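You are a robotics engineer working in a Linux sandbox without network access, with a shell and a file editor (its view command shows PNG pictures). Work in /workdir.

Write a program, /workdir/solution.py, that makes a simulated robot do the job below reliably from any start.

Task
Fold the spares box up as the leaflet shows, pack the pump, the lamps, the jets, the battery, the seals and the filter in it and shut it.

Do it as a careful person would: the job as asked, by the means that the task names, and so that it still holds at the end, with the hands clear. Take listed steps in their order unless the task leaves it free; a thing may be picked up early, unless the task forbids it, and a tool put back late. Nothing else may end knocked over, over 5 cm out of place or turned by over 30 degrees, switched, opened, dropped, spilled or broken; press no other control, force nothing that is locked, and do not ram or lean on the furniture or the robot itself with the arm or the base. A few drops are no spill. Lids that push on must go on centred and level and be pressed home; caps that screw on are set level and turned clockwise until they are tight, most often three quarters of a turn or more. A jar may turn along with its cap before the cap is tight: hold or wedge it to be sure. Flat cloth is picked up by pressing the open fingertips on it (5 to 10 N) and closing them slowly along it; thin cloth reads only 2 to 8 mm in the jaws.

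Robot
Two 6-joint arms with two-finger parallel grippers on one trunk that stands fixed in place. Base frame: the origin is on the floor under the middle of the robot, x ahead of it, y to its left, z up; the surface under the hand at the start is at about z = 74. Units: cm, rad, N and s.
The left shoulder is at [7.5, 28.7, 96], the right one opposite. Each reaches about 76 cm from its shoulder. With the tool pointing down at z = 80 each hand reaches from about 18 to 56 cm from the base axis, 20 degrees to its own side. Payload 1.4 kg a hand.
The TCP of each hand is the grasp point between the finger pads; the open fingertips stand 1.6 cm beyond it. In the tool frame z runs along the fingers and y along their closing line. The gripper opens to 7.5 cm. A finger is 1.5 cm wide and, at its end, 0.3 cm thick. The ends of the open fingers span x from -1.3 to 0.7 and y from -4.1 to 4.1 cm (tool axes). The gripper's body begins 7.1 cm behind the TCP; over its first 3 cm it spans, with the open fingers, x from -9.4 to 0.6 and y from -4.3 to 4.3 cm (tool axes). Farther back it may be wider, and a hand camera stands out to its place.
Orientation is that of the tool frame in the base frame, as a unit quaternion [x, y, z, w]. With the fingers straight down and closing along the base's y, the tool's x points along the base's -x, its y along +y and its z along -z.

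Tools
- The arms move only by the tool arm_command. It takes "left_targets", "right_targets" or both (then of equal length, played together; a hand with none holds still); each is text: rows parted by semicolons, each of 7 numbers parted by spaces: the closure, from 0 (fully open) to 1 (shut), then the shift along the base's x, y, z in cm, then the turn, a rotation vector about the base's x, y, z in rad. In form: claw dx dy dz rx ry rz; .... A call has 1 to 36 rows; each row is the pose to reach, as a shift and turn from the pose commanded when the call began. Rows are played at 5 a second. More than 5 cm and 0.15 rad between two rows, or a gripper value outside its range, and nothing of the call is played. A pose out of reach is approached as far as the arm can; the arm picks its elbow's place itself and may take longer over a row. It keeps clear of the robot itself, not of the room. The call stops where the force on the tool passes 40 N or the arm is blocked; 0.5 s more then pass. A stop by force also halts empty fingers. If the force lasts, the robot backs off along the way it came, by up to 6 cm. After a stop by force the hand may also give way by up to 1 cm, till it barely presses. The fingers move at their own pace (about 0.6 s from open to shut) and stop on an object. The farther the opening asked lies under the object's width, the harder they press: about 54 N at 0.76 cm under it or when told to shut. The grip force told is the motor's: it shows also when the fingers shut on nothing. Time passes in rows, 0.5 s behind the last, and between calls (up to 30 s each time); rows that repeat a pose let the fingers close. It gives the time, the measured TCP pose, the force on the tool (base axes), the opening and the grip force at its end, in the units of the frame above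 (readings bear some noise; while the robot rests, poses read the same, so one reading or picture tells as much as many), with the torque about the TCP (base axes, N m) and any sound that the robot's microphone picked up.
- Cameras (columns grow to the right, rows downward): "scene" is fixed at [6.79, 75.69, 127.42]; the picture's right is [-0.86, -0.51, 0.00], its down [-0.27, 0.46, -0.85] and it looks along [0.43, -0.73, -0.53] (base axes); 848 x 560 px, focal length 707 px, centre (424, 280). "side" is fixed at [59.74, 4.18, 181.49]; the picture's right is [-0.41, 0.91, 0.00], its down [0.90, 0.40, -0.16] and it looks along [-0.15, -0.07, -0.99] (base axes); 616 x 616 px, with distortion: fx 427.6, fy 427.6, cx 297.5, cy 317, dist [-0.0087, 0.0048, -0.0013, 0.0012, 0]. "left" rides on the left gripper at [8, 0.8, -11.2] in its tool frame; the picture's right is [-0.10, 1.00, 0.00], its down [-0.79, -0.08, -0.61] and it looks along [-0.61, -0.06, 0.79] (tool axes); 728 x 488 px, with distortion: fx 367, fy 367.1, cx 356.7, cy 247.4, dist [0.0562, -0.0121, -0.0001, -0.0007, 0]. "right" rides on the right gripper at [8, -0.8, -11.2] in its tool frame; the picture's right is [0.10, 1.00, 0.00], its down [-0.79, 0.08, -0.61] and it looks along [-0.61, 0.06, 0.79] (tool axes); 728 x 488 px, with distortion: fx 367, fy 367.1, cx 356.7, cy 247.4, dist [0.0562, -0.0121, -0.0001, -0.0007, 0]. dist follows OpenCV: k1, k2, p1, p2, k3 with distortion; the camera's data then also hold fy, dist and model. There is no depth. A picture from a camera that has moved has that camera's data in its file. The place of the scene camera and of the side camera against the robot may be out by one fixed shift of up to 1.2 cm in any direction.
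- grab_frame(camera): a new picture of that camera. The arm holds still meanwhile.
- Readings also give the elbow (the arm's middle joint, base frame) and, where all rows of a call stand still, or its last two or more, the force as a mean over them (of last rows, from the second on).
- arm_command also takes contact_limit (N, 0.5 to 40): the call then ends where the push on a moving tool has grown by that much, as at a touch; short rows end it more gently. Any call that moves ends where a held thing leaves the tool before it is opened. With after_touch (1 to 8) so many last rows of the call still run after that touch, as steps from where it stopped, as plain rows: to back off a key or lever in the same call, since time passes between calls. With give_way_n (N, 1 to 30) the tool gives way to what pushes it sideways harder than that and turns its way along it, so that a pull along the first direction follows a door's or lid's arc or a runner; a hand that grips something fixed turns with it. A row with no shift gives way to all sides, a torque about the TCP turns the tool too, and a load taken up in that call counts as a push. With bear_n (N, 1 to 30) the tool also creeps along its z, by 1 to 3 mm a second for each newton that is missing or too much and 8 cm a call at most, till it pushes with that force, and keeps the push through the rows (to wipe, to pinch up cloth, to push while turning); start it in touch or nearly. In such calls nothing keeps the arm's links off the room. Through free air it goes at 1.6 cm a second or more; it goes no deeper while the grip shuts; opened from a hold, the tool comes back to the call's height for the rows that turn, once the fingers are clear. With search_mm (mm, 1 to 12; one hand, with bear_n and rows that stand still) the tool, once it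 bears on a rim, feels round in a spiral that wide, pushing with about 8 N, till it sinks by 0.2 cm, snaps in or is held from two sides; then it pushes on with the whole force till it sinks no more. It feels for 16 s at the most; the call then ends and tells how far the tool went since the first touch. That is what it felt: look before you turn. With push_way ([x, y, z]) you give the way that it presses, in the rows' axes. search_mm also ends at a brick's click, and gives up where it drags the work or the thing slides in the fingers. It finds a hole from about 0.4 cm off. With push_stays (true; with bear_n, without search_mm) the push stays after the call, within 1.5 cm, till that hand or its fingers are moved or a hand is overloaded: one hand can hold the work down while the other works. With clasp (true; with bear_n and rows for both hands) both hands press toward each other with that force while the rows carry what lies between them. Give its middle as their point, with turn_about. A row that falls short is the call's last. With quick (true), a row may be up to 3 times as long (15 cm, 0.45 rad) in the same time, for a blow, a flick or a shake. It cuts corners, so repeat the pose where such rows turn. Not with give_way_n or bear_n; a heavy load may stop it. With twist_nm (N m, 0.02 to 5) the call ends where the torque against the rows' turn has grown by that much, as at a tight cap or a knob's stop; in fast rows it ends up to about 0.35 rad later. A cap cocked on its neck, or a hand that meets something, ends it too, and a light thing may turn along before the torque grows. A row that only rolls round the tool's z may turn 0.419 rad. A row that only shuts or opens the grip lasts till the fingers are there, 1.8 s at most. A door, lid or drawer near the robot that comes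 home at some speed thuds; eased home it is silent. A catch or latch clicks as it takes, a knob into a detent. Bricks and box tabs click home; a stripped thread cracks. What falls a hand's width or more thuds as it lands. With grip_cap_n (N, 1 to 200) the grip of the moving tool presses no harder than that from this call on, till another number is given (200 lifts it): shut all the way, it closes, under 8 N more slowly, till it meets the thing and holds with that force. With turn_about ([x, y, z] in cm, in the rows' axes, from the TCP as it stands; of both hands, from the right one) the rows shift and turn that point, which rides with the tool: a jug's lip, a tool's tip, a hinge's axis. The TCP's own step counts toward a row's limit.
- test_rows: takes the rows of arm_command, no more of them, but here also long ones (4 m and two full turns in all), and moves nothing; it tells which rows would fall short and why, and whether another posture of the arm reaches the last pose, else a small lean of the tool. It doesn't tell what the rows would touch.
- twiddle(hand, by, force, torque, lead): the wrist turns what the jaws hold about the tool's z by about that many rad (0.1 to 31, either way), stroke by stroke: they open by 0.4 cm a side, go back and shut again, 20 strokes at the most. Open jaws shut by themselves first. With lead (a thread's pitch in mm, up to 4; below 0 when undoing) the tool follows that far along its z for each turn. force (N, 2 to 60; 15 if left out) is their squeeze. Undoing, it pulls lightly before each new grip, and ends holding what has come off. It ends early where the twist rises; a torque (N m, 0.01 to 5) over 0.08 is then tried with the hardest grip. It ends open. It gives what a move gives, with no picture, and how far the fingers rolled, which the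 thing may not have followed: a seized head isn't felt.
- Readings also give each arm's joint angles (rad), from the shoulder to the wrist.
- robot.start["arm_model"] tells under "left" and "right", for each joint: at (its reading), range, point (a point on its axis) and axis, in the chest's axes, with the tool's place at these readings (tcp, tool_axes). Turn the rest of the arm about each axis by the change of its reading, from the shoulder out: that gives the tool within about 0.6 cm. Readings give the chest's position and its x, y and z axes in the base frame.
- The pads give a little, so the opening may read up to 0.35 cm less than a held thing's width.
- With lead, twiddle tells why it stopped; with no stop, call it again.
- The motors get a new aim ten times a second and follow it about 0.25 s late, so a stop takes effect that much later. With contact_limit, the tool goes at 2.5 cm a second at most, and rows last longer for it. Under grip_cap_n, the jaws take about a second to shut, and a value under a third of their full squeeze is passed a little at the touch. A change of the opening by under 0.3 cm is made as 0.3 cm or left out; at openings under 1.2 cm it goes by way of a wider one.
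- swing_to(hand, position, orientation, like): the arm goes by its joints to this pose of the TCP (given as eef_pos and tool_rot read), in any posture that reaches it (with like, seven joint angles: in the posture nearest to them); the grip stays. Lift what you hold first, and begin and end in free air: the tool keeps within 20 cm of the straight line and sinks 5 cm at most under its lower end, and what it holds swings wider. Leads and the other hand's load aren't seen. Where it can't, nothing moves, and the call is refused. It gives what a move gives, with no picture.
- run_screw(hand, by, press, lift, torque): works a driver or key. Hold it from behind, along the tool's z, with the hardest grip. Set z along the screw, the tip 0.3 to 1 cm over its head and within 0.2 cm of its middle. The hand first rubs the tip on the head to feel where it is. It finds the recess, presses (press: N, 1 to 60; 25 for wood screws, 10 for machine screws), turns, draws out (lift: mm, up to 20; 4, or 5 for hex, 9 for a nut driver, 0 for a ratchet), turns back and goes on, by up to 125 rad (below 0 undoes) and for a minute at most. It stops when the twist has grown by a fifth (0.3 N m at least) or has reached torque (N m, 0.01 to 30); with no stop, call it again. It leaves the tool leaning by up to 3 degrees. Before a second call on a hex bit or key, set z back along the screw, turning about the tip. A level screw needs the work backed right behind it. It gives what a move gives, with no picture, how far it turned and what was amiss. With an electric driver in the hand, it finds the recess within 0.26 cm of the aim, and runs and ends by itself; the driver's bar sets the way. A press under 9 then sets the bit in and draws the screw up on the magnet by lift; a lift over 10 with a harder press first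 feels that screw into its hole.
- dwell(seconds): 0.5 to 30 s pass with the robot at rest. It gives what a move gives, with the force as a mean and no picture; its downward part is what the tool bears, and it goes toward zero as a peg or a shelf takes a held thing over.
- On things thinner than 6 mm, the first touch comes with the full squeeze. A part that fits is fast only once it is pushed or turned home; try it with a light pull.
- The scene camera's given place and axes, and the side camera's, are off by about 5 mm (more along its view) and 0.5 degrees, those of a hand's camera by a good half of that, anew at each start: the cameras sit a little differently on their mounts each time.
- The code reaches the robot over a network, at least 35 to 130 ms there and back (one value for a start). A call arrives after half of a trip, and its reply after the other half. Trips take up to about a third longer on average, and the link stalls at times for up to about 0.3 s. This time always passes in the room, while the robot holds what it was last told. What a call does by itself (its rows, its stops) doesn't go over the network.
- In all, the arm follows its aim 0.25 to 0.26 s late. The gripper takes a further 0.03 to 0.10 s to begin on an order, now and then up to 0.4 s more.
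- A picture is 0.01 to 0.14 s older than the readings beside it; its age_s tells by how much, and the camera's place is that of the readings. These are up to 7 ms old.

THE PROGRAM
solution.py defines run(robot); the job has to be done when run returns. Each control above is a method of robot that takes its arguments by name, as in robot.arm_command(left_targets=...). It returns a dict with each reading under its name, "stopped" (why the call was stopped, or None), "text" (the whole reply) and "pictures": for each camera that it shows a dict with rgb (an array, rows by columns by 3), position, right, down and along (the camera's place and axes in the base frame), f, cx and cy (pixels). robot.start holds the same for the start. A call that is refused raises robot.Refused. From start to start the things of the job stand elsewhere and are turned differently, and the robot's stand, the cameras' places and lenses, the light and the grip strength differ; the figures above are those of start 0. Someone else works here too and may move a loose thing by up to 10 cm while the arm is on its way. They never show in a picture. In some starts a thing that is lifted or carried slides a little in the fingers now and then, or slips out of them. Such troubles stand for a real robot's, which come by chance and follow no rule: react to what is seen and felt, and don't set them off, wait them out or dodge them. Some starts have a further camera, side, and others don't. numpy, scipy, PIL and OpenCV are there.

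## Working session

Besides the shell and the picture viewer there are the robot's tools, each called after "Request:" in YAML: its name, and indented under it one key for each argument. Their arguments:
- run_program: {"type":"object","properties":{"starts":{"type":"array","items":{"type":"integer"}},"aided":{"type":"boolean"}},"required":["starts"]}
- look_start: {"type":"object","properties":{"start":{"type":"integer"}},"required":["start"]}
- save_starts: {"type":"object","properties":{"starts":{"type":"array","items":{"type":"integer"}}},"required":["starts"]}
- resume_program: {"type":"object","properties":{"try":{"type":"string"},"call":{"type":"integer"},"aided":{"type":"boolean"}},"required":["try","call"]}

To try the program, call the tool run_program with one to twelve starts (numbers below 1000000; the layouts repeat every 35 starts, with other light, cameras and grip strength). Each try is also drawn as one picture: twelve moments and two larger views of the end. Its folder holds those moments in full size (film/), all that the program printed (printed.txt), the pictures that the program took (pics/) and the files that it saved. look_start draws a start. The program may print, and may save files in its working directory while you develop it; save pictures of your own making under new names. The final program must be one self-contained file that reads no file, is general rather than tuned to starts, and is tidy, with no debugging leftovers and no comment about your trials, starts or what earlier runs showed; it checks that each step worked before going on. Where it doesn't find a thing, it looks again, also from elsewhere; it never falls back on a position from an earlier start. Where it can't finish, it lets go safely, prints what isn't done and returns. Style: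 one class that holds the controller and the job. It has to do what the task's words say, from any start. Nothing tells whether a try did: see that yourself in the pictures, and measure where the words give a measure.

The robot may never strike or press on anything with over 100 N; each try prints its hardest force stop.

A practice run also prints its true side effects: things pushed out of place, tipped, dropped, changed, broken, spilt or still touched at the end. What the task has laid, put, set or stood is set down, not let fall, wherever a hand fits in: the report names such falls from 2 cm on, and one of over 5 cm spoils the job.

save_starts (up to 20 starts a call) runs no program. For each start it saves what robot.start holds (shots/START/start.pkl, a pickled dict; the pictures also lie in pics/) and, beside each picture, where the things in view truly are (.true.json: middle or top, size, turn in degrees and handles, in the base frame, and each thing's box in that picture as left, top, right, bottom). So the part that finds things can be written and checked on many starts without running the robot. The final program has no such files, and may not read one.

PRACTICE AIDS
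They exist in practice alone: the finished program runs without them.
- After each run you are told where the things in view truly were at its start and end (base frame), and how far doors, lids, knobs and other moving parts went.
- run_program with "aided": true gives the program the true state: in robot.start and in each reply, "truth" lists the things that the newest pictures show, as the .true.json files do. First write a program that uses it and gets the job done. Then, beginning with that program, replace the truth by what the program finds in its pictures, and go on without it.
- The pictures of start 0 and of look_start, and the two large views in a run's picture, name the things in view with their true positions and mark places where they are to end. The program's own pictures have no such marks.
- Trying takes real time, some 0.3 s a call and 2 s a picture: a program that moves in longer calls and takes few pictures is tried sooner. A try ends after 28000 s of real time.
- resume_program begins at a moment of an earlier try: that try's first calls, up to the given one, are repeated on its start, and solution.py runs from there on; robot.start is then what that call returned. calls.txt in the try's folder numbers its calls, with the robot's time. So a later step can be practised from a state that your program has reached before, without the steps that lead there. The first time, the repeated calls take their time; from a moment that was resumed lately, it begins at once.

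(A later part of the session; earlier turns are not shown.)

```bash
cd /workdir && ls -la . src exp tools && wc -l src/*.py
```

```text
.:
total 116
drwxr-xr-x 11 agent agent  4096 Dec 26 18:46 .
drwxr-xr-x 22 root  root   4096 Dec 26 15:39 ..
-rw-r--r--  1 agent agent     0 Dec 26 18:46 dbg.txt
drwxr-xr-x  2 agent agent  4096 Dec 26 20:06 exp
drwxr-xr-x  3 agent agent  4096 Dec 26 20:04 old
drwxr-xr-x  2 agent agent  4096 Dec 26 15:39 pics
drwxr-xr-x 74 agent agent  4096 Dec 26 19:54 runs
drwxr-xr-x 42 agent agent  4096 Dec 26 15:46 shots
-rw-r--r--  1 agent agent 63006 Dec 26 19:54 solution.py
drwxr-xr-x  2 agent agent  4096 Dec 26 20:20 src
drwxr-xr-x  3 agent agent  4096 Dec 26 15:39 start0
drwxr-xr-x  2 agent agent  4096 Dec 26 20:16 tmp
drwxr-xr-x  2 agent agent  4096 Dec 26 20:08 tools

exp:
total 144
drwxr-xr-x  2 agent agent 4096 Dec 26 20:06 .
drwxr-xr-x 11 agent agent 4096 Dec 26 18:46 ..
-rw-r--r--  1 agent agent 2563 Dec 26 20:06 x1.py
-rw-r--r--  1 agent agent  511 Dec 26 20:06 x10.py
-rw-r--r--  1 agent agent  442 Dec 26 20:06 x11.py
-rw-r--r--  1 agent agent 1172 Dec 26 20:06 x12.py
-rw-r--r--  1 agent agent 2496 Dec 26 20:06 x13.py
-rw-r--r--  1 agent agent  537 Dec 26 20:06 x14.py
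-rw-r--r--  1 agent agent 1048 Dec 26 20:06 x15.py
-rw-r--r--  1 agent agent  531 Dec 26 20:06 x16.py
-rw-r--r--  1 agent agent 1105 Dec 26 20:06 x17.py
-rw-r--r--  1 agent agent 2032 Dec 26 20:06 x18.py
-rw-r--r--  1 agent agent  856 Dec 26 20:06 x19.py
-rw-r--r--  1 agent agent 1134 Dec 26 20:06 x2.py
-rw-r--r--  1 agent agent  205 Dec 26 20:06 x20.py
-rw-r--r--  1 agent agent 2011 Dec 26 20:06 x21.py
-rw-r--r--  1 agent agent  266 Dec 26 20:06 x22.py
-rw-r--r--  1 agent agent 1083 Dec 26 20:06 x23.py
-rw-r--r--  1 agent agent 1950 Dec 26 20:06 x24.py
-rw-r--r--  1 agent agent  474 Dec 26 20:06 x25.py
-rw-r--r--  1 agent agent 1714 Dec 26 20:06 x26.py
-rw-r--r--  1 agent agent 1834 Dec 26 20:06 x27.py
-rw-r--r--  1 agent agent 1592 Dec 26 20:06 x28.py
-rw-r--r--  1 agent agent 1830 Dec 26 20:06 x29.py
-rw-r--r--  1 agent agent 1127 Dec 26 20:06 x3.py
-rw-r--r--  1 agent agent 1656 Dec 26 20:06 x30.py
-rw-r--r--  1 agent agent 2477 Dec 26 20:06 x31.py
-rw-r--r--  1 agent agent 2926 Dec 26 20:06 x32.py
-rw-r--r--  1 agent agent 1849 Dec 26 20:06 x33.py
-rw-r--r--  1 agent agent 2325 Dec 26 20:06 x34.py
-rw-r--r--  1 agent agent 2581 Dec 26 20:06 x4.py
-rw-r--r--  1 agent agent 1862 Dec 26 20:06 x5.py
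-rw-r--r--  1 agent agent 2685 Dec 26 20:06 x6.py
-rw-r--r--  1 agent agent 1386 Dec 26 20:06 x7.py
-rw-r--r--  1 agent agent  945 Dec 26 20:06 x8.py
-rw-r--r--  1 agent agent  737 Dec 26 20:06 x9.py

src:
total 104
drwxr-xr-x  2 agent agent  4096 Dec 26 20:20 .
drwxr-xr-x 11 agent agent  4096 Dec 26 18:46 ..
-rw-r--r--  1 agent agent 10638 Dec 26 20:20 a_head.py
-rw-r--r--  1 agent agent 14760 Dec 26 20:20 b_arm.py
-rw-r--r--  1 agent agent 23412 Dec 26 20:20 c_see.py
-rw-r--r--  1 agent agent  7340 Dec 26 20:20 d_things.py
-rw-r--r--  1 agent agent 13341 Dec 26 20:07 e_fold.py
-rw-r--r--  1 agent agent  8873 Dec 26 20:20 f_pack.py
-rw-r--r--  1 agent agent  5280 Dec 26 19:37 z_dev.py

tools:
total 68
drwxr-xr-x  2 agent agent 4096 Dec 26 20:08 .
drwxr-xr-x 11 agent agent 4096 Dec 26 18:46 ..
-rw-r--r--  1 agent agent  953 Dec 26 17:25 build.py
-rw-r--r--  1 agent agent 1920 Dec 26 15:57 calib1.py
-rw-r--r--  1 agent agent 1524 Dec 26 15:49 cam.py
-rw-r--r--  1 agent agent  692 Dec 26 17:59 crops.py
-rw-r--r--  1 agent agent  524 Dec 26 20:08 draw.py
-rw-r--r--  1 agent agent 3765 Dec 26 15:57 flatfit.py
-rw-r--r--  1 agent agent 1697 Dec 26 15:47 kin.py
-rwxr-xr-x  1 agent agent  181 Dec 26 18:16 lg.sh
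-rwxr-xr-x  1 agent agent  191 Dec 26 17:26 log.sh
-rw-r--r--  1 agent agent  830 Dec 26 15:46 montage.py
-rw-r--r--  1 agent agent  355 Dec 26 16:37 off.py
-rw-r--r--  1 agent agent  865 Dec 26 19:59 ortho.py
-rw-r--r--  1 agent agent  661 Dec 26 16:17 stiff.py
-rw-r--r--  1 agent agent 1139 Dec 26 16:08 t1.py
-rw-r--r--  1 agent agent  603 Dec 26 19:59 truth.py
  272 src/a_head.py
  280 src/b_arm.py
  384 src/c_see.py
  123 src/d_things.py
  223 src/e_fold.py
  148 src/f_pack.py
   87 src/z_dev.py
 1517 total
```

```bash
cd /workdir && cat src/a_head.py src/b_arm.py
```

```text
"""Fold the spares box as its leaflet shows, pack the six cartons in it and shut it.

Lengths are in cm, angles in degrees unless they are joint angles, poses are 4 x 4 matrices.
The box frame has its origin on the table under the middle of the box's floor, X across the
blank and Y toward the lid.
"""
import cv2
import numpy as np
from scipy.ndimage import gaussian_filter, map_coordinates
from scipy.optimize import least_squares
from scipy.spatial import ConvexHull
from scipy.spatial.transform import Rotation

HANDS = ("left", "right")
OTHER = {"left": "right", "right": "left"}
JOINTS = [0, 1, 3, 4, 5, 6]
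STIFFNESS = np.array([8000, 8000, 8000, 1000, 1000, 1000.0])  # N cm / rad
TABLE = 74.0
CARD = 0.3
OPENING = 7.5
DOWN = np.diag([-1.0, 1.0, -1.0])
TIP = np.array([0.0, 0.0, 1.5])
SET = 0.63  # the share of a fold, beyond its first 8 degrees, that a crease keeps
SETTING = 5.0  # seconds for which a fold is held
# name: size, the logarithms of its red and blue over its green (None for white), its lane in the box
CARTONS = {
    "pump": ((5.0, 3.6, 2.0), None, -5.4),
    "lamps": ((5.6, 4.0, 1.7), (0.87, -0.36), 0.3),
    "jets": ((5.2, 2.6, 1.8), (-0.35, 0.47), 5.8),
    "battery": ((7.0, 2.2, 2.0), (0.22, 0.63), -5.4),
    "seals": ((4.4, 3.4, 1.7), (-0.62, -0.48), 0.3),
    "filter": ((4.6, 2.4, 2.1), (0.2, -1.2), 5.8),
}


def _symmetric(half):
    return half + [(-x, y) for x, y in reversed(half)]


def _blank():
    """name: (parent, a point of the crease, the crease's axis, the flat outline)"""
    panels = {
        "floor": (None, (0, 0), (1, 0), _symmetric([(10.15, -8.15), (10.15, 8.15)])),
        "front": ("floor", (0, -8.15), (-1, 0), _symmetric([(10.3, -13.47), (10.3, -8.15)])),
        "top": ("front", (0, -13.47), (-1, 0), _symmetric([(9.9, -14.15), (9.9, -13.47)])),
        "inner": ("top", (0, -14.15), (-1, 0), _symmetric([(9.66, -19.15), (9.88, -14.15)])),
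        "back": ("floor", (0, 8.15), (1, 0), _symmetric([(10.15, 8.15), (10.15, 13.46)])),
        "lid": ("back", (0, 13.46), (1, 0), _symmetric([(9.75, 13.46), (9.75, 28.76)])),
        "flap": ("lid", (0, 28.76), (1, 0), _symmetric([(9.24, 28.76), (8.1, 33.2)])),
    }
    ear = [(10.47, 7.83), (15.27, 7.83), (15.27, 11.85), (14.27, 13.72), (10.47, 13.72)]
    wing = [(9.75, 14.1), (10.6, 14.2), (11.5, 14.75), (12.45, 16.0), (13.45, 17.55),
            (14.2, 19.0), (14.2, 26.5), (9.75, 28.2)]
    side = [(10.15, -7.83), (15.45, -7.83), (15.45, 7.83), (10.15, 7.83)]
    for s in (1, -1):
        panels["side", s] = ("floor", (s * 10.15, 0), (0, -s), [(s * x, y) for x, y in side])
        panels["wing", s] = ("lid", (s * 9.75, 0), (0, -s), [(s * x, y) for x, y in wing])
        for name, e in (("front ear", -1), ("back ear", 1)):
            panels[name, s] = (("side", s), (0, e * 7.83), (e, 0), [(s * x, e * y) for x, y in ear])
    return panels


PANELS = _blank()
CREASES = [name for name in PANELS if name != "floor"]


def _lineage(name):
    return [] if name == "floor" else [name] + _lineage(PANELS[name][0])


CARRIES = np.array([[crease in _lineage(name) for crease in CREASES] for name in PANELS])


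class Unfinished(Exception):
    """A step could not be done."""


def unit(v):
    return np.asarray(v, float) / np.linalg.norm(v)


def spin(vector):
    """The rotation matrix of a rotation vector in rad."""
    angle = np.linalg.norm(vector)
    if angle < 1e-12:
        return np.eye(3)
    x, y, z = np.asarray(vector) / angle
    k = np.array([[0, -z, y], [z, 0, -x], [-y, x, 0]])
    return np.eye(3) + np.sin(angle) * k + (1 - np.cos(angle)) * k @ k


def rot(axis, degrees):
    return spin(np.eye(3)["xyz".index(axis)] * np.radians(degrees))


def rotation_of(axes):
    """The nearest rotation to three given axes."""
    return Rotation.from_matrix(np.array(axes, float).T).as_matrix()


def turn_of(matrix):
    return Rotation.from_matrix(matrix[:3, :3]).as_rotvec()


def pose(position=(0, 0, 0), rotation=np.eye(3), point=(0, 0, 0)):
    """The pose with this rotation that puts its own point at position."""
    result = np.eye(4)
    result[:3, :3] = rotation
    result[:3, 3] = np.asarray(position, float) - rotation @ np.asarray(point, float)
    return result


def about(centre, step):
    """A shift step[:3] and a turn step[3:] about centre."""
    return pose(centre + np.asarray(step[:3]), spin(step[3:]), centre)


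def apply(frame, points):
    return np.asarray(points, float) @ frame[:3, :3].T + frame[:3, 3]


def inverse(frame):
    return pose((0, 0, 0), frame[:3, :3].T, frame[:3, 3])


def gap(a, b):
    """The shift and turn that lead from pose b to pose a."""
    return np.r_[a[:3, 3] - b[:3, 3], turn_of(a[:3, :3] @ b[:3, :3].T)]


def shifted(frame, shift):
    return pose(shift) @ frame


def blend(a, b, share):
    step = gap(b, a) * share
    return pose(a[:3, 3] + step[:3], spin(step[3:]) @ a[:3, :3])


def wrap(degrees, period=360.0):
    return (degrees + period / 2) % period - period / 2


def heading(frame):
    return np.degrees(np.arctan2(frame[1, 0], frame[0, 0]))


def cuboid(xs, ys, zs):
    return np.stack(np.meshgrid(xs, ys, zs, indexing="ij"), -1).reshape(-1, 3).astype(float)


def block(size, step=None):
    """The corners of a carton that stands on its origin, or points on and in it that lie a step apart."""
    return cuboid(*(np.linspace(0, s, 2 + int(s / step) if step else 2) for s in size)) - (size[0] / 2, size[1] / 2, 0)


def table_grid(xs, ys, z):
    return cuboid(xs, ys, (z,)).reshape(len(xs), len(ys), 3)


def gripper_parts(width):
    """Convex lumps of the gripper in the tool frame."""
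    parts = [cuboid((-9.5, 0.7), (-4.4, 4.4), (-7.9, -5.6)), cuboid((-7.3, -1.5), (-2.9, 2.9), (-20, -7.9))]
    for s in (1, -1):
        def slab(x, thick, z):
            return cuboid((x, 0.65), (s * width / 2, s * (width / 2 + thick)), (z,))
        parts.append(np.vstack([slab(-0.8, 0.3, 1.6), slab(-3.4, 0.85, -1.0)]))
        parts.append(np.vstack([slab(-3.4, 0.85, -1.0), slab(-6.3, 1.8, -3.5)]))
        parts.append(np.vstack([slab(-6.3, 1.8, -3.5), slab(-9.6, 2.5, -4.8), slab(-9.6, 2.5, -6.0)]))
    return parts + [cuboid((-2, 9.5), (-1.6, 1.6), (-12.7, -9.7))]


def filled(part):
    """Points on and in a convex lump."""
    return np.unique(np.vstack([part[:, None] + share * (part - part[:, None]) for share in (0.25, 0.5)]).reshape(-1, 3), axis=0)


BODY = np.vstack([filled(part) for part in gripper_parts(OPENING)])
HOUSING = np.vstack([gripper_parts(OPENING)[k] for k in (0, 1, -1)])


def clearance(tool, width, points):
    """About how far the gripper stays from the nearest of these points."""
    local = apply(inverse(tool), points)
    local = local[np.linalg.norm(local, axis=1) < 23]
    planes = [ConvexHull(part).equations for part in gripper_parts(width)]
    return min((local @ plane[:, :3].T + plane[:, 3]).max(1).min(initial=10.0) for plane in planes)


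def panel_frames(box, folds):
    """Where each panel's flat outline is carried by the creases."""
    frames = {}
    for name, (parent, point, axis, _) in PANELS.items():
        if parent is None:
            frames[name] = box
        else:
            turn = np.radians(folds[name]) * np.array([*axis, 0.0])
            frames[name] = frames[parent] @ about(np.array([*point, CARD / 2]), np.r_[0, 0, 0, turn])
    return frames


def within(outline, points, margin=0.0):
    """Which points lie in a convex outline that is grown by margin."""
    corners = np.asarray(outline, float)
    along = np.roll(corners, -1, 0) - corners
    normals = np.c_[along[:, 1], -along[:, 0]] / np.linalg.norm(along, axis=1)[:, None]
    normals *= np.sign(((corners - corners.mean(0)) * normals).sum(1))[:, None]
    return (points[..., :2] @ normals.T - (corners * normals).sum(1) < margin).all(-1)


def project(view, points):
    x, y, z = np.moveaxis(apply(inverse(view["pose"]), points), -1, 0)
    z = np.maximum(z, 0.05)
    x, y = x / z, y / z
    k1, k2, p1, p2, k3 = view["dist"]
    r2 = np.minimum(x * x + y * y, 3.0)
    gain = 1 + r2 * (k1 + r2 * (k2 + r2 * k3))
    x, y = (x * gain + 2 * p1 * x * y + p2 * (r2 + 2 * x * x),
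            y * gain + 2 * p2 * x * y + p1 * (r2 + 2 * y * y))
    return np.stack([view["fx"] * x + view["cx"], view["fy"] * y + view["cy"]], -1)


def sample(image, pixels, outside=0.0):
    return map_coordinates(image, [pixels[..., 1], pixels[..., 0]], order=1, cval=outside)


def peak(scores, offsets):
    """The place and height of each row's maximum, between the samples."""
    rows = np.arange(len(scores))
    best = np.clip(scores.argmax(1), 1, scores.shape[1] - 2)
    a, b, c = scores[rows, best - 1], scores[rows, best], scores[rows, best + 1]
    share = np.clip(0.5 * (a - c) / np.minimum(a - 2 * b + c, -1e-6), -1, 1)
    return offsets[best] + share * (offsets[1] - offsets[0]), b


def _edge_samples():
    """Points along the panels' borders: panel, place, outward normal, the crease that lies there."""
    rows = []
    for index, (name, (_, _, _, outline)) in enumerate(PANELS.items()):
        corners = np.array(outline, float)
        for a, b in zip(corners, np.roll(corners, -1, 0)):
            length = np.linalg.norm(b - a)
            if length < 1.0:
                continue
            normal = unit([b[1] - a[1], a[0] - b[0]])
            normal *= np.sign(normal @ (a - corners.mean(0)))
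            crease = -1
            for k, other in enumerate(CREASES):
                parent, point, axis, _ = PANELS[other]
                off = [abs((c[0] - point[0]) * axis[1] - (c[1] - point[1]) * axis[0]) for c in (a, b)]
                if name in (other, parent) and max(off) < 0.05:
                    crease = k
            for share in np.linspace(0.35 / length, 1 - 0.35 / length, max(2, int(length / 0.6))):
                place = a + share * (b - a)
                tab = name == "inner" and normal[1] < -0.9
                if tab and min(abs(abs(place[0]) - 3.95), abs(abs(place[0]) - 7.25)) < 0.4:
                    continue
                place[1] -= 0.28 * (tab and 4 < abs(place[0]) < 7.2)
                rows.append([index, *place, *normal, crease])
    for x in np.r_[np.arange(4.2, 7.1, 0.4), -np.arange(4.2, 7.1, 0.4)]:
        rows += [[0, x, -7.68, 0, 1, -2], [0, x, -7.22, 0, -1, -2]]
    return np.array(rows)


def _face_samples(outline):
    low, high = np.min(outline, 0), np.max(outline, 0)
    points = cuboid(*(np.linspace(a, b, 2 + int(b - a)) for a, b in zip(low, high)), (CARD / 2,))
    return points[within(outline, points, 0.2)]


EDGES = _edge_samples()
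FACES = {name: _face_samples(panel[3]) for name, panel in PANELS.items()}


class SparesBoxJob:
    """The controller of both arms, their cameras, and the job."""

    def __init__(self, robot):
        self.robot = robot
        self.reading = robot.start
        self.fixed = [name for name in ("scene", "side") if name in robot.start["pictures"]]
        self.mirror = 1
        self.model_arms()
        self.command = {hand: self.chain[hand]["tool"] for hand in HANDS}
        self.closure = {hand: 1 - self.width(hand) / OPENING for hand in HANDS}
        self.push = {hand: np.zeros(6) for hand in HANDS}
        self.arm_error = {hand: np.zeros(9) for hand in HANDS}
        self.lens_error = {name: np.eye(4) for name in (*HANDS, *self.fixed)}
        self.drift = {hand: np.eye(4) for hand in HANDS}
        self.box = np.eye(4)
        self.folds = dict.fromkeys(CREASES, 0.0)
        self.table = None
        self.cartons = {}
        self.clicks = 0

    # ---------------------------------------------------------------- the robot, and its mirror image

    def mirrored(self, frame):
        flip = np.diag([1, self.mirror, 1, 1.0])
        return flip @ frame @ flip

    def limb(self, name):
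        """The robot's own name for a hand or a camera."""
        return name if self.mirror > 0 else OTHER.get(name, name)

    def swap_sides(self):
        """Go on in the mirror image of the room, in which the lid lies to the left."""
        self.mirror = -1
        self.model_arms()
        self.command = {hand: self.mirrored(self.command[self.limb(hand)]) for hand in HANDS}
        self.closure = {hand: self.closure[self.limb(hand)] for hand in HANDS}
        self.box = self.mirrored(self.box) @ pose(rotation=rot("z", 180))

    def model_arms(self):
        start, flip = self.robot.start, np.array([1, self.mirror, 1])
        chest = pose(start["chest position"], rotation_of(start["chest axes"]))
        self.chain, self.mount = {}, {}
        for hand in HANDS:
            model = start["arm_model"][self.limb(hand)]
            axes = np.array(model["axis"])[JOINTS] @ chest[:3, :3].T * flip * self.mirror
            self.chain[hand] = {
                "at": np.array(model["at"])[JOINTS],
                "range": np.array(model["range"])[JOINTS],
                "points": apply(chest, np.array(model["point"])[JOINTS]) * flip,
                "axes": axes / np.linalg.norm(axes, axis=1)[:, None],
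                "tool": self.mirrored(chest @ pose(model["tcp"], rotation_of(model["tool_axes"]))),
                "sense": 1 if self.limb(hand) == "right" else -1,
            }
            self.mount[hand] = inverse(self.chain[hand]["tool"]) @ self.camera_pose(start["pictures"][self.limb(hand)])

    def joints(self, hand):
        return np.array(self.reading[self.limb(hand) + "_joint angles"])[JOINTS]

    def width(self, hand):
        return self.reading[self.limb(hand) + "_width"]

    def rest(self, seconds):
        self.reading = self.robot.dwell(seconds=seconds)

    # ---------------------------------------------------------------- kinematics

    def forward(self, hand, joints):
        """The tool's pose, and a point and the axis of each joint."""
        chain, frame, points, axes = self.chain[hand], np.eye(4), [], []
        for point, axis, angle in zip(chain["points"], chain["axes"], joints - chain["at"]):
            points.append(apply(frame, point))
            axes.append(frame[:3, :3] @ axis)
            frame = frame @ pose(point, spin(axis * angle), point)
        return frame @ chain["tool"], np.array(points), np.array(axes)

    def solve(self, hand, target, joints):
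        """Joint angles for a pose, and by how much they miss it."""
        weights = np.array([1, 1, 1, 20, 20, 20.0])
        for _ in range(60):
            tool, points, axes = self.forward(hand, joints)
            miss = gap(target, tool) * weights
            if np.linalg.norm(miss) < 2e-3:
                break
            slope = np.vstack([np.cross(axes, tool[:3, 3] - points).T, axes.T]) * weights[:, None]
            step = np.linalg.solve(slope.T @ slope + 0.5 * np.eye(6), slope.T @ miss)
            before = joints
            joints = np.clip(joints + step / max(1.0, abs(step).max() / 0.3), *self.chain[hand]["range"].T)
            if abs(joints - before).max() < 1e-5:
                break
        return joints, np.linalg.norm(miss)

    def joint_error(self, hand, joints, error=None):
        """How far the links stand from the motors' readings: a fixed offset and a sag under their weight."""
        error = self.arm_error[hand] if error is None else error
        tool, points, axes = self.forward(hand, joints)
        masses = np.array([points[2], points[3], apply(tool, (-4, 0, -12))])
        result = error[:6].copy()
        for k in (1, 2, 3):
            result[k] += error[5 + k] * np.cross(masses[k - 1:] - points[k], (0, 0, -0.01)).sum(0) @ axes[k]
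        return result

    def real(self, hand, joints=None):
        """Where the tool truly is at these readings."""
        joints = self.joints(hand) if joints is None else joints
        return self.drift[hand] @ self.forward(hand, joints + self.joint_error(hand, joints))[0]

    def aim(self, hand):
        """Where the tool would truly be if it kept to its command."""
        joints = commanded = self.solve(hand, self.command[hand], self.joints(hand))[0]
        for _ in range(4):
            joints = commanded - self.lean(hand, joints, self.push[hand])
        return self.real(hand, joints)

    def lean(self, hand, joints, force):
        """How far the joints give way under a force that the fingertips exert."""
        tool, points, axes = self.forward(hand, joints)
        return ((np.cross(apply(tool, TIP) - points, force[:3]) + force[3:]) * axes).sum(1) / STIFFNESS

    def bearable(self, hand, joints, force):
        """As much of a force as the arm can exert before it trails its command so far that it counts as blocked."""
        trail = gap(self.forward(hand, joints + self.lean(hand, joints, force))[0], self.forward(hand, joints)[0])
        return force / max(1.0, np.linalg.norm(trail[:3]) / 9.0)

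    def motor_angles(self, hand, target, seed, spare=0.0):
        """Readings at which the tool is truly at target, or None where the joints have less than spare left."""
        links, miss = self.solve(hand, inverse(self.drift[hand]) @ target, seed)
        joints = links - self.joint_error(hand, links - self.arm_error[hand][:6])
        low, high = self.chain[hand]["range"].T
        if miss > 0.05 or joints[2] < 0.36 + 3 * spare or (joints < low + spare).any() or (joints > high - spare).any():
            return None
        return joints

    def posture(self, hand, target, spare=0.0):
        return self.motor_angles(hand, target, np.array([0.3 * self.chain[hand]["sense"], 0.7, 1.4, 0.8, 1.57, 0.0]), spare)

    def reaches(self, hand, target):
        body = apply(target, BODY)
        if ((body[:, 0] < 17.8) & (body[:, 2] > 81) & (body[:, 2] < 94)).any():
            return False
        return apply(target, HOUSING)[:, 2].min() > TABLE + 0.6 and self.posture(hand, target, 0.045) is not None

    def bearing(self, hand, point):
        """The direction in which an arm reaches out to a point."""
        x, y = (np.asarray(point) - self.chain[hand]["points"][0])[:2]
        return np.degrees(np.arctan2(y, x))

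    def above(self, hand, target, rise):
        """The pose so much higher, leaning outward or drawn in as far as the arm's reach asks."""
        tip = apply(target, TIP) + (0, 0, rise)
        outward = rot("z", self.bearing(hand, tip))[:, 0]
        for lean in (0, 4, 8, 12, 17, 23, 30, 40, -8, -16):
            for back in (0, 0.2 * rise):
                result = pose(tip - back * outward, spin(np.radians(lean) * np.cross(outward, (0, 0, 1))) @ target[:3, :3], TIP)
                if self.reaches(hand, result):
                    return result
        raise Unfinished(f"the {hand} hand can't get above {np.round(target[:3, 3])}")

    # ---------------------------------------------------------------- motion

    def rows(self, hand, path, step):
        """Commands and closures along a path of true poses.

        A number in the path sets the closure. A pose may be paired with a force that the fingertips
        are to exert there: the soft joints are then aimed that much beyond it."""
        here, closure, push = self.aim(hand), self.closure[hand], self.push[hand]
        joints = self.solve(hand, self.command[hand], self.joints(hand))[0]
        joints = joints - self.lean(hand, joints, push)
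        rows = []
        for entry in path:
            if np.isscalar(entry):
                closure = entry
                continue
            target, force = (entry[0], np.r_[entry[1], 0, 0, 0][:6]) if isinstance(entry, tuple) else (entry, np.zeros(6))
            change = np.linalg.norm((force - push) / (1, 1, 1, 24, 24, 24))
            way = self.way(hand, here, joints, target, step, change)
            for k, joints in enumerate(way, 1):
                exerted = self.bearable(hand, joints, push + k / len(way) * (force - push))
                rows.append((self.forward(hand, joints + self.lean(hand, joints, exerted))[0], closure, exerted))
            here, push = target, force
        if not rows or np.isscalar(path[-1]):
            rows += [(rows[-1][0] if rows else self.command[hand], closure, push)] * 2
        return rows

    def way(self, hand, here, joints, target, step, change):
        """Joint angles row by row: along the straight line where the arm can follow it, else by the joints."""
        def shares(shift, turn):
            count = int(np.ceil(max(1, (shift + 0.25 * change) / step, turn / min(0.125, 0.06 * step) + change / 4)))
            return np.arange(1, count + 1) / count

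        straight = [joints]
        for share in shares(*np.linalg.norm(gap(target, here).reshape(2, 3), axis=1)):
            if straight[-1] is not None:
                straight.append(self.motor_angles(hand, blend(here, target, share), straight[-1]))
        if straight[-1] is not None:
            return straight[1:]
        goal = self.posture(hand, target)
        if goal is None:
            raise Unfinished(f"the {hand} hand can't reach {np.round(target[:3, 3])}")
        poses = [self.forward(hand, joints + share * (goal - joints))[0] for share in np.linspace(0, 1, 11)]
        pace = 10 * np.max([np.linalg.norm(gap(a, b).reshape(2, 3), axis=1) for a, b in zip(poses, poses[1:])], 0)
        return [joints + share * (goal - joints) for share in shares(*pace)]

    def play(self, rows, **options):
        """Play rows of one hand or both; tells whether they were stopped."""
        length = max(map(len, rows.values()))
        rows = {hand: part + part[-1:] * (length - len(part)) for hand, part in rows.items()}
        for first in range(0, length, 36):
            texts = {}
            for hand, part in rows.items():
                start = self.mirrored(self.command[hand])
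                texts[self.limb(hand) + "_targets"] = ";".join(
                    " ".join(f"{value:.4f}" for value in (np.clip(closure, 0, 1), *gap(self.mirrored(target), start)))
                    for target, closure, _ in part[first:first + 36])
            self.reading = self.robot.arm_command(**texts, **options)
            self.clicks += self.reading["text"].count("click")
            for hand, part in rows.items():
                self.command[hand], self.closure[hand], self.push[hand] = part[first:first + 36][-1]
            for hand in HANDS:
                if self.reading["stopped"] or self.limb(hand) + " hand out of reach" in self.reading["text"]:
                    self.command[hand], self.push[hand] = self.forward(hand, self.joints(hand))[0], np.zeros(6)
            if self.reading["stopped"]:
                return True
        return False

    def take_stock(self, hand):
        """In free air the tool keeps to its command, unless a stop has changed that unnoticed."""
        tool = self.forward(hand, self.joints(hand))[0]
        if np.linalg.norm(gap(self.command[hand], tool) * (1, 1, 1, 15, 15, 15)) > 0.8:
            self.command[hand] = tool

    def move(self, hand, *path, step=3.5, **options):
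        return self.play({hand: self.rows(hand, path, step)}, **options)

    def move_both(self, paths, step=3.5, **options):
        return self.play({hand: self.rows(hand, path, step) for hand, path in paths.items()}, **options)

    def obstacles(self, but=None):
        """Points on the box and on the cartons."""
        points = [apply(frame, FACES[name]) for name, frame in panel_frames(self.box, self.folds).items()]
        return np.vstack(points + [apply(carton["pose"], block(carton["size"], 0.8))
                                   for name, carton in self.cartons.items() if name != but])

    def travel(self, hand, target, closure, *then, lowest=8.0):
        """Go to target over the top of everything on the way."""
        here = self.aim(hand)
        if np.linalg.norm(gap(here, target) * (1, 1, 0, 6, 6, 6)) < 3:
            return self.move(hand, closure, target, *then)
        start, end, points = apply(here, TIP), apply(target, TIP), self.obstacles()
        way = (end - start)[:2]
        share = np.clip((points - start)[:, :2] @ way / (way @ way + 1e-6), 0, 1)
        near = np.linalg.norm((points - start)[:, :2] - share[:, None] * way, axis=1) < 13
        level = max(TABLE + lowest, points[near, 2].max(initial=0) + 3.0)
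        out, over = ([self.above(hand, place, level - tip[2])] * 2 if tip[2] < level - 0.5 else []
                     for place, tip in ((here, start), (target, end)))
        return self.move(hand, *out, closure, *over, target, *then)

    def home(self, hand):
        return pose((26, 30 if hand == "left" else -30, TABLE + 28), DOWN)

    def park(self, hand):
        if np.linalg.norm(gap(self.aim(hand), self.home(hand))[:3]) > 3:
            self.travel(hand, self.home(hand), 0, lowest=12)
            self.take_stock(hand)

    def settle(self, hand, target, tolerance=0.15, axes=(1, 1, 1)):
        """Make up for the joints' friction until the fingertips are at target."""
        for _ in range(3):
            miss = (apply(target, TIP) - apply(self.real(hand), TIP)) * axes
            if np.linalg.norm(miss) < tolerance or np.linalg.norm(miss) > 1.5:
                break
            self.move(hand, shifted(self.aim(hand), miss))

    def lower(self, hand, target, height):
        """Come to rest right over target, then go straight down to it."""
        over = self.above(hand, target, height)
        self.settle(hand, over, axes=(1, 1, 0))
        return self.move(hand, shifted(target, gap(self.aim(hand), over)[:3] * (1, 1, 0)), step=1.2)
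```

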